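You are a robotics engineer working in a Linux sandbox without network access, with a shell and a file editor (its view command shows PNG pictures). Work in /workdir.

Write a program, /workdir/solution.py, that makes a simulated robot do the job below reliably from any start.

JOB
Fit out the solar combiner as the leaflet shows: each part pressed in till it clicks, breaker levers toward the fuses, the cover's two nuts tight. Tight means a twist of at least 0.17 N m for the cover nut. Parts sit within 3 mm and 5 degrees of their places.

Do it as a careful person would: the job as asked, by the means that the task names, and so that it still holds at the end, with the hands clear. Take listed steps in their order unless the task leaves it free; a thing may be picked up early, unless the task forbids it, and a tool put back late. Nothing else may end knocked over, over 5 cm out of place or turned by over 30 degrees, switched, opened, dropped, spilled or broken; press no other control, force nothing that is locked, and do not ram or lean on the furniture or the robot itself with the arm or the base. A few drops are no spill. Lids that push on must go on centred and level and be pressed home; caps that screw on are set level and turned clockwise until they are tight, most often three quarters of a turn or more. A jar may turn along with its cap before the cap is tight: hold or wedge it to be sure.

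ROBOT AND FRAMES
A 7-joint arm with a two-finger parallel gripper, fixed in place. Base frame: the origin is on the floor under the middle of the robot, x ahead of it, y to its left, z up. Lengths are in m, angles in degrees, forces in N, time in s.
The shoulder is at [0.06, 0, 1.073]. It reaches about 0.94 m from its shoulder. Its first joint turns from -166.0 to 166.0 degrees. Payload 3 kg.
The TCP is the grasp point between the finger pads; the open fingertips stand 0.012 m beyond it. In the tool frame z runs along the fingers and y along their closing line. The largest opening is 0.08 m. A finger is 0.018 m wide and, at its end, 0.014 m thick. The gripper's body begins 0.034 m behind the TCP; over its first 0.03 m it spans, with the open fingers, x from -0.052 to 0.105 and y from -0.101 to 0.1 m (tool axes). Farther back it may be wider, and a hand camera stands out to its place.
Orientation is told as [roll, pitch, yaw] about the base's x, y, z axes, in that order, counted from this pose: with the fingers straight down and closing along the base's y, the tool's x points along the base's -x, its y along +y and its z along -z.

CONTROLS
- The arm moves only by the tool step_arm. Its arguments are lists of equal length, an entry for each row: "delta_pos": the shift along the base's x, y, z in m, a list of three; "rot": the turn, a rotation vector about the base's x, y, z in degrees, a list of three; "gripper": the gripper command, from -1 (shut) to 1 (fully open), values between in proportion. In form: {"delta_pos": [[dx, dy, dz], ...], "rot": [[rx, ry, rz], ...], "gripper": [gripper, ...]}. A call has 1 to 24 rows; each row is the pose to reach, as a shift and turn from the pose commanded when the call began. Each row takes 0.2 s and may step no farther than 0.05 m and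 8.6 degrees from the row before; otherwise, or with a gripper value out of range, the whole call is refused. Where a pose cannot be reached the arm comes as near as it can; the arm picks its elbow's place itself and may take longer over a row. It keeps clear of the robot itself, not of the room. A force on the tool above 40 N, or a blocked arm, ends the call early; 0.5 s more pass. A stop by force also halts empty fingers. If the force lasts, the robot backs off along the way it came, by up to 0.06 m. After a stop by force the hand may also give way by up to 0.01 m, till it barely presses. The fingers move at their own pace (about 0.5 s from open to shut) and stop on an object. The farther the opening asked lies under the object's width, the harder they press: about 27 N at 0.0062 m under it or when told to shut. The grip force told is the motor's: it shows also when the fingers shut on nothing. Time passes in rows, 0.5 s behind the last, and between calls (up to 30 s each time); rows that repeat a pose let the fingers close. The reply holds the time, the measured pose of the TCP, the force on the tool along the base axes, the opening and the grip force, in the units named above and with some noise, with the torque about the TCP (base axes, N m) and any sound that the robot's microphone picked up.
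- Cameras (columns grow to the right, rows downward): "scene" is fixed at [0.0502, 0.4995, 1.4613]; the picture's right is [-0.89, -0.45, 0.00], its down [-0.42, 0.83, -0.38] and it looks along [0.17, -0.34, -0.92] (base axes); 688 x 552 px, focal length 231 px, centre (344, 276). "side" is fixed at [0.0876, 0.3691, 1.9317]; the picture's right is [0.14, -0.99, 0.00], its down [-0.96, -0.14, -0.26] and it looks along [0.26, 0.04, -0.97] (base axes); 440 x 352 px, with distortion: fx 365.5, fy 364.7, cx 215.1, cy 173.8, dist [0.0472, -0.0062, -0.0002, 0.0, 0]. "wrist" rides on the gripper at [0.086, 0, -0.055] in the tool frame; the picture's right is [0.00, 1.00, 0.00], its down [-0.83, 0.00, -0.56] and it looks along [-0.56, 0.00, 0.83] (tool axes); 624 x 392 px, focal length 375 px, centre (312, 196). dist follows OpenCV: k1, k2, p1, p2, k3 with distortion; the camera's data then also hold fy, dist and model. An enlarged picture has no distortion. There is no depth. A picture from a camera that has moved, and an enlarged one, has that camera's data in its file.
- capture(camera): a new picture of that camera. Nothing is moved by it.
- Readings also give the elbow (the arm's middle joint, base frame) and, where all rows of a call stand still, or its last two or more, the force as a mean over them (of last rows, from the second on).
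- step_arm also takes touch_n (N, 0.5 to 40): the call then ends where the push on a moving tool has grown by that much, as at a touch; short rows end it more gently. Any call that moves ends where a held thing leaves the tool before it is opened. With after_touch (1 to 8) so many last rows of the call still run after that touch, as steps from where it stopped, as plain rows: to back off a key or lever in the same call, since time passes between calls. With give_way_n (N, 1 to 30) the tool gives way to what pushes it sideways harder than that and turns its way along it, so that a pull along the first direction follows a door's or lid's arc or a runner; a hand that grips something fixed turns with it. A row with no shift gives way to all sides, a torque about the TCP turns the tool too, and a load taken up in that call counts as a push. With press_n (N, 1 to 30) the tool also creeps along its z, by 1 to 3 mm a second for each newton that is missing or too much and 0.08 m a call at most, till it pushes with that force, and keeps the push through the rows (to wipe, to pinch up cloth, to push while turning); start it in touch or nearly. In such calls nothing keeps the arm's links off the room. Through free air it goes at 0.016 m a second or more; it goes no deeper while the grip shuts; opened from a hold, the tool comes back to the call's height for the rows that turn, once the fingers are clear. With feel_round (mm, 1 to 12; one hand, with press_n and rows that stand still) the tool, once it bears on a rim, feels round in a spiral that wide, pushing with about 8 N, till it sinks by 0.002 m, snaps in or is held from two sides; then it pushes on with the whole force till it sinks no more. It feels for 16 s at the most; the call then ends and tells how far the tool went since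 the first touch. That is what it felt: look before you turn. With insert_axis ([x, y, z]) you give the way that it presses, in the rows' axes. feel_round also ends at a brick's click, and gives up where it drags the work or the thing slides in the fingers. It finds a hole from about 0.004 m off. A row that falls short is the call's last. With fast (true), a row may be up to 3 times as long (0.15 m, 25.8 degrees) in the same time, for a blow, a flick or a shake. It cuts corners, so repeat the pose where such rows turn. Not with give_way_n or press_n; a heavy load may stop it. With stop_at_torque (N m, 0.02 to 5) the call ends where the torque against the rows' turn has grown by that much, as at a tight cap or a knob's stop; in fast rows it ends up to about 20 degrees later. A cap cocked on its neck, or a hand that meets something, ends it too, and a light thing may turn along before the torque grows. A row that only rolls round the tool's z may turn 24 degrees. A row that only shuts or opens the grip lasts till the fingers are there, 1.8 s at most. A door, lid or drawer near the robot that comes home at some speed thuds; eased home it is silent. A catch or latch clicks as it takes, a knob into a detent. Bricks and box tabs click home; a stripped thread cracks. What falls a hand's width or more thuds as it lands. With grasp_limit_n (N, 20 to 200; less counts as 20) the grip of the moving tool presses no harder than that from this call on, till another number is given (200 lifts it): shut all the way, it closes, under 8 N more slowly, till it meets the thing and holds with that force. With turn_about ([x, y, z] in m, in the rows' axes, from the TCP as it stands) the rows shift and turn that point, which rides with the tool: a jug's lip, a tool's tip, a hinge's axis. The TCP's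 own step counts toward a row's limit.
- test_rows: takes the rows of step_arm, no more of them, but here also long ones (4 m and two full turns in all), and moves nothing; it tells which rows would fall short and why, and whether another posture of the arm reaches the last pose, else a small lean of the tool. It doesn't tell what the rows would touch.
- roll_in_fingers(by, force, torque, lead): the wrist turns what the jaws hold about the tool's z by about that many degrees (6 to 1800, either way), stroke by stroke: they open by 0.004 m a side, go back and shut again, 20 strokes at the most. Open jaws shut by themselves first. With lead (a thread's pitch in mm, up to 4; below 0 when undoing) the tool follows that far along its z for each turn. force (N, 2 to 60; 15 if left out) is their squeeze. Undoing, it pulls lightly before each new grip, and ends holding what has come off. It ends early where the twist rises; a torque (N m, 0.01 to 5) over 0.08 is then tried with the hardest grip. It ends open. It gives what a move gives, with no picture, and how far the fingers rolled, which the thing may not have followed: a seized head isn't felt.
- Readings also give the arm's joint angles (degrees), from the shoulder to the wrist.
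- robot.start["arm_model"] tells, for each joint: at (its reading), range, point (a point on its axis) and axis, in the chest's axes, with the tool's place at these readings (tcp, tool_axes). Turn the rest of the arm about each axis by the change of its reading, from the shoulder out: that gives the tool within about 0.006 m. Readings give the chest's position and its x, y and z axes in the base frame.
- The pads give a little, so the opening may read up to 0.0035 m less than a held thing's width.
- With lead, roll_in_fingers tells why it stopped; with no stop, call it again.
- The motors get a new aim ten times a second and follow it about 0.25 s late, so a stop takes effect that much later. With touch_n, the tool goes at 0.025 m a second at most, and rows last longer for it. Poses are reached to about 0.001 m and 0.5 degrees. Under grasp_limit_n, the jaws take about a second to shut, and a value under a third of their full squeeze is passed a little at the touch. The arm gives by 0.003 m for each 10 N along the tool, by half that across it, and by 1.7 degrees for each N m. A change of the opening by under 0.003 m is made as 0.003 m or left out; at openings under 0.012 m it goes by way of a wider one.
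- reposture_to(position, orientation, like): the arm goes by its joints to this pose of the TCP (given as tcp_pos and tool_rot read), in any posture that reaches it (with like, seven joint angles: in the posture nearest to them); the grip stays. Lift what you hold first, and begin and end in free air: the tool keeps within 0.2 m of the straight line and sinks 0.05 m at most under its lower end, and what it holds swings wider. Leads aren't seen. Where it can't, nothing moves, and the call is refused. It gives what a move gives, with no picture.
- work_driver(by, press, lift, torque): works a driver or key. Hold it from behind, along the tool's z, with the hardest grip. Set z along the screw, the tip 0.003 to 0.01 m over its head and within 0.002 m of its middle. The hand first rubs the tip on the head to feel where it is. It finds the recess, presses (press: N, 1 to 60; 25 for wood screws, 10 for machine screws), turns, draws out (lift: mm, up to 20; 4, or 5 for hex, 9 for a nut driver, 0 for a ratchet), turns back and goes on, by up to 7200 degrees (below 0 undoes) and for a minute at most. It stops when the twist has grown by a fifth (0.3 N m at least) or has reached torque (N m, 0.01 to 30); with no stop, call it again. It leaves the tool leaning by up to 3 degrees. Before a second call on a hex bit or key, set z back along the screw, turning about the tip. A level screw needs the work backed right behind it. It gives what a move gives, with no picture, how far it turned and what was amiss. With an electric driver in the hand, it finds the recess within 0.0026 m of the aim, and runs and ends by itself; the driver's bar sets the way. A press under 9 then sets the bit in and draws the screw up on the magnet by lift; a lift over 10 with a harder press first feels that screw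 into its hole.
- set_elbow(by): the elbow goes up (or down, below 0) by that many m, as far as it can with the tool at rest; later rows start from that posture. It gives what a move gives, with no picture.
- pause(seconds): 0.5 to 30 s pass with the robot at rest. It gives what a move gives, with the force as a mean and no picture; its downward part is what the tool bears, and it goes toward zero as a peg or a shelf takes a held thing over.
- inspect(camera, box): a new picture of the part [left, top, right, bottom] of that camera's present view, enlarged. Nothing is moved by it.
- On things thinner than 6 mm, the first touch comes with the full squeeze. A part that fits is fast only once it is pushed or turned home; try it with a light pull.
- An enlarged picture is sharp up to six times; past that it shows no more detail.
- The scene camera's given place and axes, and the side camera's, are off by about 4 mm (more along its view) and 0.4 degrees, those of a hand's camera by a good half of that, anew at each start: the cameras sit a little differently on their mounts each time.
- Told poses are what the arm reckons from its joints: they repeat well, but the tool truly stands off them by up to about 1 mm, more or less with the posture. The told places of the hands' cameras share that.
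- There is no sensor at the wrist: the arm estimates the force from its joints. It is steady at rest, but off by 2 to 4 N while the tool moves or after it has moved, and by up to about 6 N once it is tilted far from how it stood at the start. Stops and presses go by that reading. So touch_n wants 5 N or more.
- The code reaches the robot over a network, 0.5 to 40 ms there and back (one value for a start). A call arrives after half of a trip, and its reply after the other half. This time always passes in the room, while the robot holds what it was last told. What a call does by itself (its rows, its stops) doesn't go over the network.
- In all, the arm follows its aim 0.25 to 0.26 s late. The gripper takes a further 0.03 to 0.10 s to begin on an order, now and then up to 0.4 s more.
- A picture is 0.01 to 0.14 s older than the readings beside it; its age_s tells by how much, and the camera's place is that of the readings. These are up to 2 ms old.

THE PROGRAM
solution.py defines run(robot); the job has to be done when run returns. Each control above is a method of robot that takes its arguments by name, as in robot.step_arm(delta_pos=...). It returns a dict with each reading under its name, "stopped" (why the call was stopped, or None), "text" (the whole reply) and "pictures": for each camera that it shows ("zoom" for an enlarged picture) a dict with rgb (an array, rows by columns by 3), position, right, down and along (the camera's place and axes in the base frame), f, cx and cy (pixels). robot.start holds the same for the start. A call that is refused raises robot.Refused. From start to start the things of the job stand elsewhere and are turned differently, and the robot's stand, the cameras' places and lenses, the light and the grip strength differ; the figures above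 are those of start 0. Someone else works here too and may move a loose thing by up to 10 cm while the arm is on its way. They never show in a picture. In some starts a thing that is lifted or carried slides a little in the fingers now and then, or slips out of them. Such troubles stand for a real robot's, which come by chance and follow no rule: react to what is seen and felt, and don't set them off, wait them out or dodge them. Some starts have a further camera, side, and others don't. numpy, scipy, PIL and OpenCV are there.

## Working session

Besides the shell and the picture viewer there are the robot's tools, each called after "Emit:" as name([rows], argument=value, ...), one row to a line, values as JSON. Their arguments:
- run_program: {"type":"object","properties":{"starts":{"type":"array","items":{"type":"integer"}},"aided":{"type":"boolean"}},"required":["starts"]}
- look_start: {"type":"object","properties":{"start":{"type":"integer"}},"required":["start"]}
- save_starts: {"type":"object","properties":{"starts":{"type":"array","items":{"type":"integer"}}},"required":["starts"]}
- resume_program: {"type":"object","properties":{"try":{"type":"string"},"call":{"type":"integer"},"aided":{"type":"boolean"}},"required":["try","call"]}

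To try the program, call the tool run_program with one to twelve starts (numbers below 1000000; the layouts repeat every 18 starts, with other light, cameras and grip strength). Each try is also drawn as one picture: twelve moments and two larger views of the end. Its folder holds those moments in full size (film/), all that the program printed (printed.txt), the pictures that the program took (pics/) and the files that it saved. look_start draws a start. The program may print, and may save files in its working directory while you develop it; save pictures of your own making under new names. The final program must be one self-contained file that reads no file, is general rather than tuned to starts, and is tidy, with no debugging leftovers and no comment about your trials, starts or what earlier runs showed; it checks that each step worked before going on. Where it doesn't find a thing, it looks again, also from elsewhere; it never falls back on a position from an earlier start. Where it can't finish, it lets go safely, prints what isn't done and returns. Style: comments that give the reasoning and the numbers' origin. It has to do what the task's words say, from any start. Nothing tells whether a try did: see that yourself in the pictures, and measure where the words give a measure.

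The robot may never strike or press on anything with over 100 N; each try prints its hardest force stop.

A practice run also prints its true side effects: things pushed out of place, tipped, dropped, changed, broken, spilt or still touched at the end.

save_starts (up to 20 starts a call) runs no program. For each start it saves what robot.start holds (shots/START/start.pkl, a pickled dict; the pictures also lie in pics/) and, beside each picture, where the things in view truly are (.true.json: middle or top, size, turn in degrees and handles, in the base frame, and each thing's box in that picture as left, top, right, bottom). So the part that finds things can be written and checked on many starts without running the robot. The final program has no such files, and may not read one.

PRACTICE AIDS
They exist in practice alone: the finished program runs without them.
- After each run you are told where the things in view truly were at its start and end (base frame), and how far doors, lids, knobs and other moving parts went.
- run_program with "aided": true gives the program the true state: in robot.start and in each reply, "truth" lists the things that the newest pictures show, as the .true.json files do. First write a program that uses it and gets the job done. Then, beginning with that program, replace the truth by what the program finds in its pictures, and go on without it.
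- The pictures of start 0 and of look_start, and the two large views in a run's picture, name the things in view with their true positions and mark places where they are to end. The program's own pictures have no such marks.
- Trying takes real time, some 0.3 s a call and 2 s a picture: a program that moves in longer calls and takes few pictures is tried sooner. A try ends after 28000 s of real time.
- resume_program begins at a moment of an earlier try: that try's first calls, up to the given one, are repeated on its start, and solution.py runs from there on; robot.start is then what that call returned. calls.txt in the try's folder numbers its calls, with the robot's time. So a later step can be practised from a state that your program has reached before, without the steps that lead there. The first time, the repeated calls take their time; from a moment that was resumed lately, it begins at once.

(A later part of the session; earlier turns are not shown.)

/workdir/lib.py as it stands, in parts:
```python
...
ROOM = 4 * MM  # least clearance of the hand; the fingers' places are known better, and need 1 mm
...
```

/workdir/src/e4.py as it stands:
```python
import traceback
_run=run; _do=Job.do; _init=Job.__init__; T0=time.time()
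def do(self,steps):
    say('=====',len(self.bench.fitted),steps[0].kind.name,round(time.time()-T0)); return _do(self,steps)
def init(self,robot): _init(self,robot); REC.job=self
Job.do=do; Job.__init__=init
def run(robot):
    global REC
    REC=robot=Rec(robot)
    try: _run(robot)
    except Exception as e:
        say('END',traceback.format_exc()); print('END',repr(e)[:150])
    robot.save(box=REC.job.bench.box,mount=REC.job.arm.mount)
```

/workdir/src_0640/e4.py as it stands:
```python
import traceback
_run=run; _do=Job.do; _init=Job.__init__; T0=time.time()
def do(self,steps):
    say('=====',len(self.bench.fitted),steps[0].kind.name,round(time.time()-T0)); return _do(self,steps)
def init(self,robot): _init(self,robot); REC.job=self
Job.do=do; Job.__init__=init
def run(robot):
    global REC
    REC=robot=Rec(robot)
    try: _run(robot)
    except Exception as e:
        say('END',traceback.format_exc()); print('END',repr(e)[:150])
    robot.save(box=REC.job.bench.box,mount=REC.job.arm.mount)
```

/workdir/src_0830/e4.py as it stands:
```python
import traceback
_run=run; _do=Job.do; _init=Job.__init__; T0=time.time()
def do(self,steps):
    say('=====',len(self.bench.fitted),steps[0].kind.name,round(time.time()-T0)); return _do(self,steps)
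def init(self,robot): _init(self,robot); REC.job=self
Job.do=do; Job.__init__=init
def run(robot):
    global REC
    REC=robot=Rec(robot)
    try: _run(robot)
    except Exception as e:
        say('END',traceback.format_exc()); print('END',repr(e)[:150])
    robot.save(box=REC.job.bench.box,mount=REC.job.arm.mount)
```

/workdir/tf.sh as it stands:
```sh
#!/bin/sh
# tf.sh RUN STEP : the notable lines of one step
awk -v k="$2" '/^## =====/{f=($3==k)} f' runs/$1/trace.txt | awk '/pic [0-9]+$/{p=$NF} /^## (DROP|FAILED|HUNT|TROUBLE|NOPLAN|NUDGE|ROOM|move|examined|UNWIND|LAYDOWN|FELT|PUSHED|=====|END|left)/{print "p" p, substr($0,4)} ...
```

```bash
cd /workdir && ./build.sh src/x_dev.py src/e4.py; ls runs/025_start58; cat ts.sh; cat runs/025_start58/printed.txt
```

```text
calls.txt
film
film.png
log.pkl
pics
printed.txt
solution.py
trace.txt
#!/bin/sh
# ts.sh RUN... : only the unusual lines
for r in "$@"; do echo "--- $r $(tail -1 runs/$r/printed.txt | cut -c1-100)"
sh tr.sh $r ${W:-170} | sed "s/'stops so far: [0-9]*,the hardest at [0-9]* N',\?//" | grep -vE "^box|^hover|^grip [0-9. ]+ \[|^examined|^top|^left|^down.*True|touch_n': (6|7|15|26)|heard: snap|^move [a-z ]* -?[01] -?[01] [0-9]* True" | awk '/^=====/{h=$0;next} {if(h){printf "%s: ",substr(h,7);h=""} print}' | grep -vE "^[0-9]+ (red|green) plug [0-9]+: move|^move (red|green) plug|^[0-9 a-z]*:? ?move comb|comb bar [0-9]+: move|PUSHED [-0-9.]* True"
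done
The combiner is fitted out.
```

Emit:
run_program(starts=[72,73,74,75,76,77,78,79,80,81,82,83], aided=true)

```text
start 72: the program ran to its end; ended at 1002 s after 475 calls; force stops 0; side effects: none; picture: runs/031_start72/film.png
truly, at the start (base frame, m): clear cover middle [0.718, 0.274, 0.787], turned -38.0 degrees; blue string fuse middle [0.072, 0.58, 0.755], turned -35.0 degrees; yellow string fuse middle [0.105, 0.557, 0.755], turned -35.0 degrees; yellow string fuse middle [0.171, 0.511, 0.755], turned -35.0 degrees; blue string fuse middle [0.138, 0.534, 0.755], turned -35.0 degrees; fuse guard middle [0.32, 0.74, 0.766], turned -67.0 degrees; red surge plug middle [0.183, 0.636, 0.749], turned 110.0 degrees; circuit breaker middle [0.51, 0.239, 0.777], turned -34.0 degrees; green surge plug middle [0.474, 0.635, 0.749], turned 36.0 degrees; circuit breaker middle [0.561, 0.146, 0.777], turned -44.0 degrees; red surge plug middle [0.037, 0.753, 0.749], turned 72.0 degrees; circuit breaker middle [0.649, 0.09, 0.777], turned -37.0 degrees; comb bar middle [0.539, 0.555, 0.746], turned 95.0 degrees; cover nut middle [0.238, 0.675, 0.752], turned -97.0 degrees; cover nut middle [0.601, 0.498, 0.752], turned -116.0 degrees
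truly, at the end (base frame, m): clear cover middle [0.428, 0.435, 0.814], turned -45.0 degrees; blue string fuse middle [0.425, 0.365, 0.767], turned -45.0 degrees; yellow string fuse middle [0.403, 0.387, 0.767], turned -45.0 degrees; yellow string fuse middle [0.38, 0.41, 0.767], turned -45.0 degrees; blue string fuse middle [0.357, 0.432, 0.767], turned -45.0 degrees; fuse guard middle [0.391, 0.398, 0.772], turned -45.0 degrees; red surge plug middle [0.409, 0.51, 0.783], turned -45.0 degrees; circuit breaker middle [0.473, 0.446, 0.793], turned -45.0 degrees; green surge plug middle [0.424, 0.495, 0.783], turned -45.0 degrees; circuit breaker middle [0.488, 0.431, 0.793], turned -45.0 degrees; red surge plug middle [0.439, 0.48, 0.783], turned -45.0 degrees; circuit breaker middle [0.503, 0.416, 0.793], turned -44.0 degrees; comb bar middle [0.51, 0.453, 0.813], turned 135.0 degrees; cover nut middle [0.355, 0.508, 0.852], turned -146.0 degrees; cover nut middle [0.501, 0.362, 0.852], turned 161.0 degrees; leaflet middle [0.624, 0.722, 0.873], turned -42.0 degrees
The combiner is fitted out.

start 73: the program ran to its end; ended at 1255 s after 592 calls; force stops 0; side effects: none; picture: runs/031_start73/film.png
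truly, at the start (base frame, m): clear cover middle [0.682, 0.246, 0.787], turned -50.0 degrees; blue string fuse middle [0.046, 0.644, 0.755], turned -47.0 degrees; yellow string fuse middle [0.073, 0.615, 0.755], turned -47.0 degrees; yellow string fuse middle [0.128, 0.556, 0.755], turned -47.0 degrees; blue string fuse middle [0.101, 0.585, 0.755], turned -47.0 degrees; fuse guard middle [0.143, 0.804, 0.766], turned -147.0 degrees; red surge plug middle [0.237, 0.59, 0.749], turned 156.0 degrees; circuit breaker middle [0.475, 0.218, 0.777], turned -70.0 degrees; green surge plug middle [0.385, 0.649, 0.749], turned -79.0 degrees; circuit breaker middle [0.488, 0.121, 0.777], turned -20.0 degrees; red surge plug middle [0.178, 0.391, 0.749], turned -163.0 degrees; circuit breaker middle [0.567, 0.102, 0.777], turned -57.0 degrees; comb bar middle [0.507, 0.532, 0.746], turned 78.0 degrees; cover nut middle [0.382, 0.745, 0.752], turned 136.0 degrees; cover nut middle [0.355, 0.226, 0.752], turned 127.0 degrees; fuse board middle [0.105, 0.581, 0.749], turned -47.0 degrees
truly, at the end (base frame, m): clear cover middle [0.392, 0.4, 0.814], turned -45.0 degrees; yellow string fuse middle [0.367, 0.352, 0.767], turned 135.0 degrees; yellow string fuse middle [0.345, 0.374, 0.768], turned 135.0 degrees; blue string fuse middle [0.322, 0.397, 0.767], turned 135.0 degrees; fuse guard middle [0.356, 0.363, 0.772], turned 135.0 degrees; red surge plug middle [0.404, 0.444, 0.783], turned -45.0 degrees; circuit breaker middle [0.438, 0.411, 0.793], turned -45.0 degrees; green surge plug middle [0.389, 0.46, 0.783], turned 135.0 degrees; circuit breaker middle [0.453, 0.396, 0.793], turned -45.0 degrees; red surge plug middle [0.373, 0.475, 0.783], turned 135.0 degrees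; circuit breaker middle [0.468, 0.38, 0.793], turned -45.0 degrees; comb bar middle [0.475, 0.418, 0.813], turned -45.0 degrees; cover nut middle [0.465, 0.327, 0.852], turned -179.0 degrees; cover nut middle [0.32, 0.472, 0.852], turned -4.0 degrees; leaflet middle [0.671, 0.615, 0.873], turned -45.0 degrees
The combiner is fitted out.

start 74: the program ran to its end; ended at 1089 s after 525 calls; force stops 0; side effects: none; picture: runs/031_start74/film.png
truly, at the start (base frame, m): clear cover middle [0.776, 0.247, 0.787], turned 54.0 degrees; blue string fuse middle [0.067, 0.618, 0.755], turned -43.0 degrees; yellow string fuse middle [0.097, 0.591, 0.755], turned -43.0 degrees; yellow string fuse middle [0.155, 0.536, 0.755], turned -43.0 degrees; blue string fuse middle [0.126, 0.564, 0.755], turned -43.0 degrees; fuse guard middle [0.224, 0.688, 0.766], turned 9.0 degrees; red surge plug middle [0.332, 0.605, 0.749], turned -54.0 degrees; circuit breaker middle [0.497, 0.25, 0.777], turned -77.0 degrees; green surge plug middle [0.417, 0.661, 0.749], turned -25.0 degrees; circuit breaker middle [0.509, 0.172, 0.777], turned -42.0 degrees; red surge plug middle [0.549, 0.521, 0.749], turned -168.0 degrees; circuit breaker middle [0.576, 0.1, 0.777], turned -57.0 degrees; comb bar middle [0.206, 0.415, 0.746], turned -147.0 degrees; cover nut middle [0.334, 0.27, 0.752], turned -36.0 degrees; cover nut middle [0.137, 0.453, 0.752], turned -150.0 degrees; fuse board middle [0.13, 0.559, 0.749], turned -43.0 degrees
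truly, at the end (base frame, m): clear cover middle [0.428, 0.436, 0.814], turned 135.0 degrees; blue string fuse middle [0.425, 0.365, 0.767], turned -45.0 degrees; yellow string fuse middle [0.402, 0.387, 0.767], turned 135.0 degrees; yellow string fuse middle [0.38, 0.41, 0.767], turned -45.0 degrees; blue string fuse middle [0.358, 0.432, 0.767], turned 135.0 degrees; fuse guard middle [0.391, 0.398, 0.772], turned -45.0 degrees; red surge plug middle [0.409, 0.51, 0.783], turned 135.0 degrees; circuit breaker middle [0.473, 0.446, 0.793], turned -45.0 degrees; green surge plug middle [0.424, 0.495, 0.783], turned 135.0 degrees; circuit breaker middle [0.488, 0.431, 0.793], turned -44.0 degrees; red surge plug middle [0.439, 0.48, 0.783], turned -45.0 degrees; circuit breaker middle [0.503, 0.416, 0.793], turned -45.0 degrees; comb bar middle [0.51, 0.453, 0.813], turned 135.0 degrees; cover nut middle [0.501, 0.362, 0.852], turned 71.0 degrees; cover nut middle [0.355, 0.508, 0.852], turned 128.0 degrees; leaflet middle [0.659, 0.64, 0.873], turned -42.0 degrees
The combiner is fitted out.

start 75: the program ran to its end; ended at 1147 s after 529 calls; force stops 0; side effects: none; picture: runs/031_start75/film.png
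truly, at the start (base frame, m): clear cover middle [0.763, 0.25, 0.787], turned -33.0 degrees; blue string fuse middle [0.051, 0.639, 0.755], turned -32.0 degrees; yellow string fuse middle [0.085, 0.618, 0.755], turned -32.0 degrees; yellow string fuse middle [0.152, 0.575, 0.755], turned -32.0 degrees; blue string fuse middle [0.119, 0.597, 0.755], turned -32.0 degrees; fuse guard middle [0.256, 0.633, 0.766], turned 126.0 degrees; red surge plug middle [0.197, 0.431, 0.749], turned -110.0 degrees; circuit breaker middle [0.45, 0.204, 0.777], turned -52.0 degrees; green surge plug middle [0.487, 0.629, 0.749], turned 1.0 degrees; circuit breaker middle [0.489, 0.183, 0.777], turned -46.0 degrees; red surge plug middle [0.381, 0.615, 0.749], turned 114.0 degrees; circuit breaker middle [0.573, 0.077, 0.777], turned -38.0 degrees; comb bar middle [0.333, 0.328, 0.746], turned 4.0 degrees; cover nut middle [0.108, 0.477, 0.752], turned -88.0 degrees; cover nut middle [0.498, 0.53, 0.752], turned 17.0 degrees
truly, at the end (base frame, m): clear cover middle [0.428, 0.435, 0.814], turned 135.0 degrees; blue string fuse middle [0.425, 0.365, 0.767], turned -45.0 degrees; yellow string fuse middle [0.402, 0.387, 0.767], turned -45.0 degrees; yellow string fuse middle [0.38, 0.41, 0.767], turned -45.0 degrees; blue string fuse middle [0.358, 0.432, 0.767], turned -45.0 degrees; fuse guard middle [0.391, 0.398, 0.772], turned -45.0 degrees; red surge plug middle [0.439, 0.48, 0.783], turned 135.0 degrees; circuit breaker middle [0.473, 0.446, 0.793], turned -45.0 degrees; green surge plug middle [0.424, 0.495, 0.783], turned 135.0 degrees; circuit breaker middle [0.488, 0.431, 0.793], turned -45.0 degrees; red surge plug middle [0.409, 0.51, 0.783], turned 135.0 degrees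; circuit breaker middle [0.503, 0.416, 0.793], turned -45.0 degrees; comb bar middle [0.51, 0.453, 0.813], turned 135.0 degrees; cover nut middle [0.355, 0.508, 0.852], turned -170.0 degrees; cover nut middle [0.501, 0.362, 0.852], turned -59.0 degrees; leaflet middle [0.657, 0.675, 0.873], turned -46.0 degrees
The combiner is fitted out.

start 76: the program ran to its end; ended at 1109 s after 526 calls; force stops 0; side effects: none; picture: runs/031_start76/film.png
truly, at the start (base frame, m): clear cover middle [0.84, -0.273, 0.787], turned 179.0 degrees; blue string fuse middle [0.59, 0.458, 0.755], turned -91.0 degrees; yellow string fuse middle [0.589, 0.418, 0.755], turned -91.0 degrees; yellow string fuse middle [0.589, 0.338, 0.755], turned -91.0 degrees; blue string fuse middle [0.589, 0.378, 0.755], turned -91.0 degrees; fuse guard middle [0.852, 0.408, 0.766], turned -170.0 degrees; red surge plug middle [0.883, 0.266, 0.749], turned -140.0 degrees; circuit breaker middle [0.603, -0.109, 0.777], turned -74.0 degrees; green surge plug middle [0.62, 0.537, 0.749], turned -173.0 degrees; circuit breaker middle [0.594, -0.185, 0.777], turned -92.0 degrees; red surge plug middle [0.545, 0.058, 0.749], turned -140.0 degrees; circuit breaker middle [0.583, -0.294, 0.777], turned -118.0 degrees; comb bar middle [0.512, 0.22, 0.746], turned 95.0 degrees; cover nut middle [0.525, 0.341, 0.752], turned -7.0 degrees; cover nut middle [0.662, 0.43, 0.752], turned 24.0 degrees; fuse board middle [0.589, 0.372, 0.749], turned -91.0 degrees
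truly, at the end (base frame, m): clear cover middle [0.711, 0.106, 0.814], turned -90.0 degrees; blue string fuse middle [0.659, 0.057, 0.767], turned -90.0 degrees; yellow string fuse middle [0.659, 0.121, 0.767], turned -90.0 degrees; yellow string fuse middle [0.659, 0.089, 0.767], turned -90.0 degrees; blue string fuse middle [0.659, 0.153, 0.767], turned -90.0 degrees; fuse guard middle [0.658, 0.105, 0.772], turned -90.0 degrees; red surge plug middle [0.75, 0.172, 0.783], turned 90.0 degrees; circuit breaker middle [0.75, 0.081, 0.793], turned -90.0 degrees; green surge plug middle [0.75, 0.15, 0.783], turned 90.0 degrees; circuit breaker middle [0.75, 0.06, 0.793], turned -90.0 degrees; red surge plug middle [0.75, 0.129, 0.783], turned -90.0 degrees; circuit breaker middle [0.75, 0.038, 0.793], turned -90.0 degrees; comb bar middle [0.781, 0.06, 0.813], turned 91.0 degrees; cover nut middle [0.71, 0.002, 0.852], turned 88.0 degrees; cover nut middle [0.71, 0.208, 0.852], turned -71.0 degrees; leaflet middle [1.047, 0.088, 0.873], turned -88.0 degrees
The combiner is fitted out.

start 77: the program ran to its end; ended at 1034 s after 497 calls; force stops 0; side effects: none; picture: runs/031_start77/film.png
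truly, at the start (base frame, m): clear cover middle [0.701, -0.367, 0.787], turned 85.0 degrees; blue string fuse middle [0.504, 0.379, 0.755], turned -99.0 degrees; yellow string fuse middle [0.498, 0.339, 0.755], turned -99.0 degrees; yellow string fuse middle [0.486, 0.26, 0.755], turned -99.0 degrees; blue string fuse middle [0.492, 0.3, 0.755], turned -99.0 degrees; fuse guard middle [0.742, 0.366, 0.766], turned 20.0 degrees; red surge plug middle [0.659, 0.17, 0.749], turned -80.0 degrees; circuit breaker middle [0.455, -0.201, 0.777], turned -62.0 degrees; green surge plug middle [0.711, 0.258, 0.749], turned -37.0 degrees; circuit breaker middle [0.51, -0.28, 0.777], turned -73.0 degrees; red surge plug middle [0.726, 0.059, 0.749], turned 60.0 degrees; circuit breaker middle [0.412, -0.341, 0.777], turned -85.0 degrees; comb bar middle [0.386, 0.202, 0.746], turned -66.0 degrees; cover nut middle [0.619, 0.234, 0.752], turned 28.0 degrees; cover nut middle [0.601, 0.436, 0.752], turned -123.0 degrees
truly, at the end (base frame, m): clear cover middle [0.56, 0.005, 0.814], turned 90.0 degrees; blue string fuse middle [0.509, -0.043, 0.767], turned -90.0 degrees; yellow string fuse middle [0.508, -0.011, 0.767], turned -90.0 degrees; yellow string fuse middle [0.508, 0.021, 0.767], turned 90.0 degrees; blue string fuse middle [0.509, 0.053, 0.767], turned -90.0 degrees; fuse guard middle [0.508, 0.005, 0.772], turned -90.0 degrees; red surge plug middle [0.6, 0.072, 0.783], turned 90.0 degrees; circuit breaker middle [0.6, -0.019, 0.793], turned -90.0 degrees; green surge plug middle [0.6, 0.05, 0.783], turned 90.0 degrees; circuit breaker middle [0.6, -0.041, 0.793], turned -90.0 degrees; red surge plug middle [0.6, 0.029, 0.783], turned 90.0 degrees; circuit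 breaker middle [0.6, -0.062, 0.793], turned -90.0 degrees; comb bar middle [0.631, -0.04, 0.813], turned -92.0 degrees; cover nut middle [0.56, 0.108, 0.852], turned 172.0 degrees; cover nut middle [0.56, -0.098, 0.852], turned 150.0 degrees; leaflet middle [0.886, 0.071, 0.873], turned -90.0 degrees
The combiner is fitted out.

start 78: the program ran to its end; ended at 1375 s after 672 calls; force stops 0; side effects: none; picture: runs/031_start78/film.png
truly, at the start (base frame, m): clear cover middle [0.626, -0.377, 0.787], turned -101.0 degrees; blue string fuse middle [0.447, 0.314, 0.755], turned -89.0 degrees; yellow string fuse middle [0.448, 0.274, 0.755], turned -89.0 degrees; yellow string fuse middle [0.45, 0.194, 0.755], turned -89.0 degrees; blue string fuse middle [0.449, 0.234, 0.755], turned -89.0 degrees; fuse guard middle [0.578, 0.235, 0.766], turned 161.0 degrees; red surge plug middle [0.609, 0.486, 0.749], turned -163.0 degrees; circuit breaker middle [0.432, -0.258, 0.777], turned -54.0 degrees; green surge plug middle [0.625, 0.395, 0.749], turned 97.0 degrees; circuit breaker middle [0.436, -0.319, 0.777], turned -101.0 degrees; red surge plug middle [0.718, 0.043, 0.749], turned 168.0 degrees; circuit breaker middle [0.421, -0.406, 0.777], turned -67.0 degrees; comb bar middle [0.526, 0.119, 0.748], turned -56.0 degrees; cover nut middle [0.391, -0.008, 0.752], turned -142.0 degrees; cover nut middle [0.474, 0.39, 0.752], turned -19.0 degrees
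truly, at the end (base frame, m): clear cover middle [0.56, -0.045, 0.814], turned -90.0 degrees; blue string fuse middle [0.508, -0.093, 0.767], turned 90.0 degrees; yellow string fuse middle [0.509, -0.061, 0.767], turned -90.0 degrees; yellow string fuse middle [0.509, -0.029, 0.767], turned 90.0 degrees; blue string fuse middle [0.508, 0.003, 0.767], turned 90.0 degrees; fuse guard middle [0.508, -0.045, 0.772], turned 90.0 degrees; red surge plug middle [0.6, -0.021, 0.783], turned 90.0 degrees; circuit breaker middle [0.6, -0.069, 0.793], turned -90.0 degrees; green surge plug middle [0.6, 0.0, 0.783], turned 90.0 degrees; circuit breaker middle [0.6, -0.09, 0.793], turned -90.0 degrees; red surge plug middle [0.6, 0.022, 0.783], turned -90.0 degrees; circuit breaker middle [0.6, -0.112, 0.793], turned -90.0 degrees; comb bar middle [0.631, -0.09, 0.813], turned -90.0 degrees; cover nut middle [0.56, 0.058, 0.852], turned -113.0 degrees; cover nut middle [0.56, -0.148, 0.852], turned -51.0 degrees; leaflet middle [0.907, -0.071, 0.873], turned -94.0 degrees
The combiner is fitted out.

start 79: the program ran to its end; ended at 1190 s after 552 calls; force stops 0; side effects: none; picture: runs/031_start79/film.png
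truly, at the start (base frame, m): clear cover middle [0.63, 0.235, 0.787], turned -39.0 degrees; blue string fuse middle [0.015, 0.556, 0.755], turned -35.0 degrees; yellow string fuse middle [0.048, 0.533, 0.755], turned -35.0 degrees; yellow string fuse middle [0.114, 0.488, 0.755], turned -35.0 degrees; blue string fuse middle [0.081, 0.51, 0.755], turned -35.0 degrees; fuse guard middle [0.244, 0.718, 0.766], turned -45.0 degrees; red surge plug middle [0.399, 0.775, 0.749], turned 11.0 degrees; circuit breaker middle [0.401, 0.221, 0.777], turned -69.0 degrees; green surge plug middle [0.038, 0.702, 0.749], turned -102.0 degrees; circuit breaker middle [0.483, 0.117, 0.777], turned -44.0 degrees; red surge plug middle [0.436, 0.592, 0.749], turned 72.0 degrees; circuit breaker middle [0.515, 0.061, 0.777], turned -22.0 degrees; comb bar middle [0.138, 0.597, 0.746], turned -148.0 degrees; cover nut middle [0.252, 0.315, 0.752], turned -30.0 degrees; cover nut middle [0.079, 0.638, 0.752], turned -176.0 degrees
truly, at the end (base frame, m): clear cover middle [0.357, 0.435, 0.814], turned 135.0 degrees; blue string fuse middle [0.355, 0.365, 0.767], turned -45.0 degrees; yellow string fuse middle [0.332, 0.387, 0.767], turned -45.0 degrees; yellow string fuse middle [0.309, 0.41, 0.767], turned -45.0 degrees; blue string fuse middle [0.286, 0.432, 0.767], turned -45.0 degrees; fuse guard middle [0.32, 0.398, 0.772], turned -45.0 degrees; red surge plug middle [0.369, 0.48, 0.783], turned 135.0 degrees; circuit breaker middle [0.418, 0.431, 0.793], turned -45.0 degrees; green surge plug middle [0.354, 0.495, 0.783], turned 135.0 degrees; circuit breaker middle [0.402, 0.446, 0.793], turned -45.0 degrees; red surge plug middle [0.339, 0.51, 0.783], turned -45.0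 degrees; circuit breaker middle [0.433, 0.416, 0.793], turned -45.0 degrees; comb bar middle [0.439, 0.453, 0.813], turned -44.0 degrees; cover nut middle [0.43, 0.362, 0.852], turned -138.0 degrees; cover nut middle [0.284, 0.508, 0.852], turned 171.0 degrees; leaflet middle [0.676, 0.592, 0.873], turned -47.0 degrees
The combiner is fitted out.

start 80: the program ran to its end; ended at 1081 s after 511 calls; force stops 0; side effects: none; picture: runs/031_start80/film.png
truly, at the start (base frame, m): clear cover middle [0.644, 0.235, 0.787], turned -31.0 degrees; blue string fuse middle [0.008, 0.592, 0.755], turned -44.0 degrees; yellow string fuse middle [0.037, 0.564, 0.755], turned -44.0 degrees; yellow string fuse middle [0.094, 0.508, 0.755], turned -44.0 degrees; blue string fuse middle [0.065, 0.536, 0.755], turned -44.0 degrees; fuse guard middle [0.092, 0.821, 0.766], turned 111.0 degrees; red surge plug middle [0.245, 0.759, 0.749], turned 71.0 degrees; circuit breaker middle [0.402, 0.173, 0.777], turned -57.0 degrees; green surge plug middle [-0.069, 0.709, 0.749], turned -5.0 degrees; circuit breaker middle [0.485, 0.122, 0.777], turned -41.0 degrees; red surge plug middle [0.406, 0.595, 0.749], turned -64.0 degrees; circuit breaker middle [0.524, 0.059, 0.777], turned -49.0 degrees; comb bar middle [0.192, 0.665, 0.746], turned -106.0 degrees; cover nut middle [0.285, 0.639, 0.752], turned -5.0 degrees; cover nut middle [0.076, 0.707, 0.752], turned -36.0 degrees; fuse board middle [0.07, 0.532, 0.749], turned -44.0 degrees
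truly, at the end (base frame, m): clear cover middle [0.357, 0.436, 0.814], turned 135.0 degrees; blue string fuse middle [0.355, 0.365, 0.767], turned 135.0 degrees; yellow string fuse middle [0.332, 0.387, 0.767], turned 135.0 degrees; yellow string fuse middle [0.309, 0.409, 0.767], turned -45.0 degrees; blue string fuse middle [0.287, 0.433, 0.767], turned -45.0 degrees; fuse guard middle [0.32, 0.398, 0.772], turned -45.0 degrees; red surge plug middle [0.368, 0.48, 0.783], turned -45.0 degrees; circuit breaker middle [0.402, 0.446, 0.793], turned -45.0 degrees; green surge plug middle [0.354, 0.495, 0.783], turned 135.0 degrees; circuit breaker middle [0.418, 0.431, 0.793], turned -45.0 degrees; red surge plug middle [0.339, 0.51, 0.783], turned -45.0 degrees; circuit breaker middle [0.433, 0.416, 0.793], turned -45.0 degrees; comb bar middle [0.439, 0.453, 0.813], turned -45.0 degrees; cover nut middle [0.284, 0.508, 0.852], turned -170.0 degrees; cover nut middle [0.43, 0.362, 0.852], turned -143.0 degrees; leaflet middle [0.528, 0.686, 0.873], turned -46.0 degrees
The combiner is fitted out.

start 81: the program ran to its end; ended at 1175 s after 547 calls; force stops 0; side effects: none; picture: runs/031_start81/film.png
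truly, at the start (base frame, m): clear cover middle [0.672, -0.192, 0.787], turned -96.0 degrees; blue string fuse middle [0.532, 0.51, 0.755], turned -93.0 degrees; yellow string fuse middle [0.53, 0.47, 0.755], turned -93.0 degrees; yellow string fuse middle [0.526, 0.39, 0.755], turned -93.0 degrees; blue string fuse middle [0.528, 0.43, 0.755], turned -93.0 degrees; fuse guard middle [0.767, 0.315, 0.766], turned 93.0 degrees; red surge plug middle [0.44, 0.515, 0.749], turned 177.0 degrees; circuit breaker middle [0.454, -0.054, 0.777], turned -121.0 degrees; green surge plug middle [0.62, 0.485, 0.749], turned -108.0 degrees; circuit breaker middle [0.458, -0.119, 0.777], turned -98.0 degrees; red surge plug middle [0.618, 0.298, 0.749], turned -8.0 degrees; circuit breaker middle [0.479, -0.166, 0.777], turned -83.0 degrees; comb bar middle [0.468, 0.104, 0.746], turned 60.0 degrees; cover nut middle [0.449, 0.205, 0.752], turned 40.0 degrees; cover nut middle [0.754, 0.46, 0.752], turned 137.0 degrees
truly, at the end (base frame, m): clear cover middle [0.611, 0.106, 0.814], turned -90.0 degrees; blue string fuse middle [0.559, 0.057, 0.767], turned 90.0 degrees; yellow string fuse middle [0.559, 0.089, 0.767], turned 90.0 degrees; yellow string fuse middle [0.559, 0.121, 0.767], turned 90.0 degrees; blue string fuse middle [0.559, 0.153, 0.767], turned -90.0 degrees; fuse guard middle [0.558, 0.105, 0.772], turned 90.0 degrees; red surge plug middle [0.65, 0.171, 0.783], turned 90.0 degrees; circuit breaker middle [0.65, 0.059, 0.793], turned -90.0 degrees; green surge plug middle [0.65, 0.15, 0.783], turned 90.0 degrees; circuit breaker middle [0.65, 0.081, 0.793], turned -90.0 degrees; red surge plug middle [0.65, 0.129, 0.783], turned 90.0 degrees; circuit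 breaker middle [0.65, 0.038, 0.793], turned -90.0 degrees; comb bar middle [0.681, 0.06, 0.813], turned -90.0 degrees; cover nut middle [0.61, 0.208, 0.852], turned 156.0 degrees; cover nut middle [0.61, 0.002, 0.852], turned 135.0 degrees; leaflet middle [0.932, 0.05, 0.873], turned -91.0 degrees
The combiner is fitted out.

start 82: the program ran to its end; ended at 1047 s after 510 calls; force stops 0; side effects: none; picture: runs/031_start82/film.png
truly, at the start (base frame, m): clear cover middle [0.799, 0.334, 0.787], turned 46.0 degrees; blue string fuse middle [0.157, 0.66, 0.755], turned -58.0 degrees; yellow string fuse middle [0.178, 0.626, 0.755], turned -58.0 degrees; yellow string fuse middle [0.22, 0.558, 0.755], turned -58.0 degrees; blue string fuse middle [0.199, 0.592, 0.755], turned -58.0 degrees; fuse guard middle [0.361, 0.764, 0.766], turned 148.0 degrees; red surge plug middle [0.339, 0.645, 0.749], turned -91.0 degrees; circuit breaker middle [0.479, 0.243, 0.777], turned -83.0 degrees; green surge plug middle [0.023, 0.716, 0.749], turned -82.0 degrees; circuit breaker middle [0.561, 0.214, 0.777], turned -67.0 degrees; red surge plug middle [0.093, 0.831, 0.749], turned 110.0 degrees; circuit breaker middle [0.647, 0.169, 0.777], turned -57.0 degrees; comb bar middle [0.565, 0.571, 0.746], turned 128.0 degrees; cover nut middle [0.664, 0.496, 0.752], turned -105.0 degrees; cover nut middle [0.307, 0.389, 0.752], turned 119.0 degrees; fuse board middle [0.202, 0.587, 0.749], turned -58.0 degrees
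truly, at the end (base frame, m): clear cover middle [0.463, 0.471, 0.814], turned 135.0 degrees; blue string fuse middle [0.461, 0.4, 0.767], turned 135.0 degrees; yellow string fuse middle [0.438, 0.423, 0.767], turned 135.0 degrees; yellow string fuse middle [0.415, 0.445, 0.767], turned 135.0 degrees; blue string fuse middle [0.393, 0.468, 0.767], turned 135.0 degrees; fuse guard middle [0.426, 0.433, 0.772], turned 135.0 degrees; red surge plug middle [0.444, 0.546, 0.783], turned 135.0 degrees; circuit breaker middle [0.524, 0.466, 0.793], turned -45.0 degrees; green surge plug middle [0.46, 0.53, 0.783], turned 135.0 degrees; circuit breaker middle [0.508, 0.482, 0.793], turned -45.0 degrees; red surge plug middle [0.474, 0.516, 0.783], turned 135.0 degrees; circuit breaker middle [0.539, 0.451, 0.793], turned -45.0 degrees; comb bar middle [0.546, 0.488, 0.813], turned 134.0 degrees; cover nut middle [0.536, 0.397, 0.852], turned -149.0 degrees; cover nut middle [0.39, 0.543, 0.852], turned -109.0 degrees; leaflet middle [0.65, 0.746, 0.873], turned -45.0 degrees
The combiner is fitted out.

start 83: the program ran to its end; ended at 1203 s after 583 calls; force stops 1, the hardest at 40 N; side effects: none; picture: runs/031_start83/film.png
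truly, at the start (base frame, m): clear cover middle [0.676, -0.212, 0.787], turned 77.0 degrees; blue string fuse middle [0.549, 0.483, 0.755], turned -87.0 degrees; yellow string fuse middle [0.551, 0.443, 0.755], turned -87.0 degrees; yellow string fuse middle [0.556, 0.363, 0.755], turned -87.0 degrees; blue string fuse middle [0.553, 0.403, 0.755], turned -87.0 degrees; fuse guard middle [0.799, 0.414, 0.766], turned -133.0 degrees; red surge plug middle [0.458, 0.531, 0.749], turned 139.0 degrees; circuit breaker middle [0.451, -0.072, 0.777], turned -90.0 degrees; green surge plug middle [0.644, 0.584, 0.749], turned -102.0 degrees; circuit breaker middle [0.472, -0.189, 0.777], turned -89.0 degrees; red surge plug middle [0.665, 0.329, 0.749], turned -179.0 degrees; circuit breaker middle [0.479, -0.234, 0.777], turned -83.0 degrees; comb bar middle [0.749, 0.278, 0.746], turned 11.0 degrees; cover nut middle [0.451, 0.459, 0.752], turned 170.0 degrees; cover nut middle [0.481, 0.402, 0.752], turned -77.0 degrees
truly, at the end (base frame, m): clear cover middle [0.61, 0.105, 0.814], turned -90.0 degrees; blue string fuse middle [0.558, 0.057, 0.767], turned -90.0 degrees; yellow string fuse middle [0.559, 0.089, 0.767], turned 90.0 degrees; yellow string fuse middle [0.559, 0.121, 0.767], turned 90.0 degrees; blue string fuse middle [0.559, 0.153, 0.767], turned -90.0 degrees; fuse guard middle [0.558, 0.105, 0.772], turned 90.0 degrees; red surge plug middle [0.65, 0.128, 0.783], turned -90.0 degrees; circuit breaker middle [0.65, 0.081, 0.793], turned -90.0 degrees; green surge plug middle [0.65, 0.15, 0.783], turned 90.0 degrees; circuit breaker middle [0.65, 0.06, 0.793], turned -90.0 degrees; red surge plug middle [0.65, 0.172, 0.783], turned 90.0 degrees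; circuit breaker middle [0.65, 0.038, 0.793], turned -90.0 degrees; comb bar middle [0.681, 0.059, 0.813], turned -89.0 degrees; cover nut middle [0.61, 0.002, 0.852], turned -72.0 degrees; cover nut middle [0.61, 0.208, 0.852], turned 72.0 degrees; leaflet middle [0.919, 0.101, 0.873], turned -91.0 degrees
The combiner is fitted out.
```

```bash
cd /workdir; grep -A1 -h "^## left" runs/031_start73/trace.txt | grep left | cut -c1-70 | sed -n 8,12p; cat > sm.sh <<'E'
#!/bin/sh
# sm.sh RUNPREFIX : drops and troubles per start
for d in runs/$1_start*; do echo "$(basename $d | cut -c10-) $(tail -1 $d/printed.txt | cut -c1-60 | sed 's/The combiner is fitted out./ok/'): $(awk '/^## =====/{k=$3} /^## (TROUBLE|LOST|NUDGE|UNWIND|FELT|LAYDOWN|NOPLAN|ROOM)/{ if($0!~/slipped out/) printf "<%s>%s; ",k,substr($0,4,62)}' $d/trace.txt | sed 's/\.0\b//g; s/, /,/g; s/TROUBLE the //g; s/LOST at /L/g' | cut -c1-${W:-420})"; done
E
sh sm.sh 031
```

```text
## left true-est [0.4, 0.6, 0.4] z 0.767 tilt 7
## left true-est [1.0, 0.5, 1.4] z 0.768 tilt 5
## left true-est [0.1, 0.5, 0.4] z 0.767 tilt 10
## left true-est [-0.1, -0.3, 0.4] z 0.767 tilt 9
## left true-est [0.5, 0.5, 0.4] z 0.772 tilt 0
72 ok: <7>FELT [-0.2,-0.2,-1.2][1.4,-0.6,0.3] True; 
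73 ok: <4>L[44,40,77]; <4>FELT [-0.6,0.3,-0.4][0.6,0.6,-0.4] True; <9>FELT [0.1,0.3,-0.6][-1.2,-0.2,-0.1] True; <10>FELT [0.2,0.3,-0.7][2.5,-0.3,-0.1] True; <13>UNWIND [139,-32,-129,134,2,41,-124]; <14>LAYDOWN 48 [260.7,622.3,740][0.2,-0.4,-54.6]; <14>cover nut does not lie as it seemed to; 
74 ok: <3>FELT [-0.7,0.6,-0.9][1,0.8,-0.1] True; <6>comb bar has slid too far in the fingers; <6>LAYDOWN 42 [497.9,201.6,746][-0.4,127.2,-127.1]; 
75 ok: <1>fingers met something on the way to the green plug; <12>ROOM cover nut inf; 
76 ok: <3>FELT [0.5,-0.5,-0][0.1,-0.2,-0.2] True; <6>LAYDOWN 45 [595.9,-133.4,746.1][-0.2,-127.1,127.1]; 
77 ok: <8>FELT [-0.2,0.6,-0.9][-1.9,0.6,-0.3] True; 
78 ok: <0>L[-205,128,36]; <0>L[-108,127,57]; <1>L[-456,64,15]; <1>L[-270,116,57]; <1>L[-316,124,34]; <9>yellow fuse has slid too far in the fingers; <9>LAYDOWN 9 [610,384.9,747.3][-0.3,0.4,-90.2]; 
79 ok: <4>FELT [-0.5,0.4,-0.7][1,0.8,-0.5] True; <9>FELT [-0.1,-0.7,-1.5][0.3,-0.2,0.2] True; <13>cover nut has slid too far in the fingers; <13>LAYDOWN 51 [183.7,615.4,740.1][0.2,-0.4,-20.2]; <13>fingers missed the cover nut; 
80 ok: <0>fingers met something on the way to the red plug; <8>FELT [-0.1,-0.5,2.1][-0.1,-0.5,0] True; 
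81 ok: <6>LAYDOWN 0 [502.2,-113.4,746.1][-72.6,-62,62.2]; <14>LAYDOWN 48 [660.2,355.4,740.1][0.1,-1,-57]; 
82 ok: <5>FELT [-0.1,0.5,-0.2][0.8,0.7,-0.4] True; <6>LAYDOWN 42 [546.8,237.3,746][-52.4,90.7,-90.7]; 
83 ok: <5>FELT [-0.7,0.4,-0.5][0.4,1,-0.2] True; <10>FELT [-0.1,-0.7,-1.2][0.1,-0.3,0.2] True; <14>cover nut does not lie as it seemed to; <14>cover nut does not lie as it seemed to; 
```

```bash
cd /workdir && f(){ sed 's/||.*//; s/\["stopped in row/ST/; s/: the force on the tool changed.*//; s/ M\[[^]]*\]//; s/\.0\b//g; s/true-est/te/' | cut -c1-${W:-150}; }; for s in 75 80; do grep -B9 "fingers met" runs/031_start$s/trace.txt | grep -E "move|hover|touch" | f; done; N=30 sh tf.sh 031_start83 14; grep -B3 "limit at" runs/031_start83/trace.txt | f; awk '/===== 14/{f=1} f' runs/031_start83/trace.txt | grep -E "two views|hover|grip" | f
```

```text
[90] t177.5  (7, [0.1, -0.1, -12.9]) {'touch_n': 6} z0.7536 F[0.6, -1, -0.2] w0.0536 g28.3 ST 7
## move green plug -20 70 45 False from [-85, 155, 9]
## hover (np.float64(0.78), '[0.6, -1.1, 0][-0.3, -0, -0]', 'te [1.1, -0.1, -0.6] z 0.749 tilt 90')
[95] t188.2  (15, [-12.7, 5, -73]) {'touch_n': 8} z0.7606 F[0.7, 0.3, -0.4] w0.0677 g0.1 ST 15
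## move red plug 0 0 54 False from [-79, 148, 9]
## hover (np.float64(0.82), '[0.3, 0.1, -0.9][-0.1, -0, -0.1]', 'te [-0.5, 0.7, 0.4] z 0.749 tilt 90')
[25] t68.3  (16, [-0.2, -0.9, -75.1]) {'touch_n': 8} z0.7699 F[0.2, 0.8, -0.9] w0.0759 g0 ST 15
p ===== 14 cover nut 683
p132 examined cover nut [((0.85),'te [0.7,-0.3,0.2] z 0.752 tilt 0')]
p132 move cover nut -1 0 22 True from [-354,-160,12]
p133 TROUBLE the cover nut does not lie as it seemed to
p135 examined cover nut [((0.61),'te [2.7,0.6,0.8] z 0.752 tilt 0')]
p135 move cover nut -2 0 22 True from [-356,-161,11]
p136 TROUBLE the cover nut does not lie as it seemed to
p138 examined cover nut [((0.69),'te [-0.2,-0.8,-0.3] z 0.752 tilt 0')]
p138 move cover nut -2 0 22 True from [-353,-159,12]
p143 left te [0.5,-0.4,-1] z 0.852 tilt 0
[506] t814.4  (1, [0.4, -0.1, 0.3])  z0.8736 F[0.1, -0.1, -0.6] w0.0205 g32.7  
[507] t815.1  (1, [-0.3, 0.6, -0.2])  z0.8733 F[0.2, 0, -0.9] w0.0205 g33.4  
[508] t815.8  (1, [0.7, -0.2, 0.1])  z0.8731 F[-0.1, 0.8, -0.8] w0.0205 g32.2  
[509] t817.2  (13, [-0.3, 0.4, -24.7]) {'touch_n': 7} z0.8667 F[0.4, 1.9, 0.1] w0.0205 g33.2 ['stops so far: 1, the hardest at 40 N', 'stopped in row 
## hover (np.float64(0.77), '[-0.3, -0.4, 0.1][-2, 1.1, -0]', 'te [0.7, -0.2, 0.1] z 0.752 tilt 0')
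## two views 0.69 0.82
## hover (np.float64(0.58), '[4.8, -1.1, 0.5][-3.6, -11.6, 0.6]', 'te [2.3, -1.8, 0.7] z 0.752 tilt 0')
## two views 0.53 0.68
## hover (np.float64(0.7), '[-0.7, 1.1, -0.1][0.1, -0.4, 0]', 'te [0.9, -0.1, -0.2] z 0.752 tilt 0')
## two views 0.66 0.39
## grip 0.65 0.65  [0.6, -0.2, 0.3][-0.7, -1.3, -0] te [0.6, -0.4, -0.2] z 0.777 tilt 0
## grip 0.72 0.72  [0.2, 0.4, 0.4][1, 1.7, -0] te [-0.3, -0.3, -0.2] z 0.888 tilt 2
## grip 0.77 0.77  [0.4, 0.6, 0.4][0.8, 1.5, -0] te [0.1, -0, -0] z 0.868 tilt 2
```

```bash
cd /workdir && ls && cat final.sh build.sh && wc -l src/*.py
```

```text
ba.py
ba2.py
ba3.py
boxes0.pkl
build.sh
cal.pkl
ds.py
dv.py
ed1.py
ed10.py
ed11.py
ed12.py
ed13.py
ed14.py
ed15.py
ed16.py
ed2.py
ed3.py
ed4.py
ed5.py
ed6.py
ed7.py
ed8.py
ed9.py
final.sh
found0.pkl
found17.pkl
fp.py
fv.py
fw.py
lib.py
mont.py
o.prof
o1.txt
o2.txt
pics
pv.py
q12.pkl
runs
rv.py
samples016.pkl
shots
sm.sh
sn.py
solution.py
src
src_0640
src_0830
start0
sub.py
t1.py
t10.py
t11.py
t12.py
t13.py
t14.py
t15.py
t16.py
t17.py
t18.py
t19.py
t2.py
t20.py
t21.py
t22.py
t23.py
t24.py
t25.py
t26.py
t27.py
t28.py
t29.py
t3.py
t30.py
t31.py
t32.py
t33.py
t34.py
t35.py
t36.py
t37.py
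t38.py
t39.py
t4.py
t40.py
t41.py
t42.py
t43.py
t5.py
t6.py
t7.py
t8.py
t9.py
td.py
tf.sh
tq.sh
tr.sh
truth.py
ts.sh
tune.py
tune2.py
v
x9.pkl
#!/bin/sh
# the self-contained program, without development lines
cd /workdir
cat src/[a-w]_*.py | grep -v '# dev$' > solution.py
python3 -c "import ast;ast.parse(open('solution.py').read())"
python3 -m pyflakes solution.py 2>/dev/null; wc -l solution.py; awk 'length>125' solution.py | wc -l
#!/bin/sh
# lib.py: library only (offline use); solution.py: library + extra files given
cd /workdir
cat src/[a-w]_*.py > lib.py
cat src/[a-w]_*.py "$@" > solution.py
python3 -c "import ast;ast.parse(open('solution.py').read())"
    97 src/a_head.py
    98 src/b_kin.py
   131 src/c_shape.py
   202 src/d_models.py
    13 src/e1.py
    26 src/e2.py
    18 src/e3.py
    13 src/e4.py
    47 src/e5.py
    13 src/e6.py
    37 src/e7.py
     9 src/e8.py
    17 src/e9.py
   234 src/e_vision.py
   126 src/f_fit.py
   179 src/g_arm.py
   251 src/h_bench.py
   425 src/i_plan.py
   620 src/j_job.py
    19 src/k_run.py
    47 src/x_base.py
    44 src/x_dev.py
  2666 total
```

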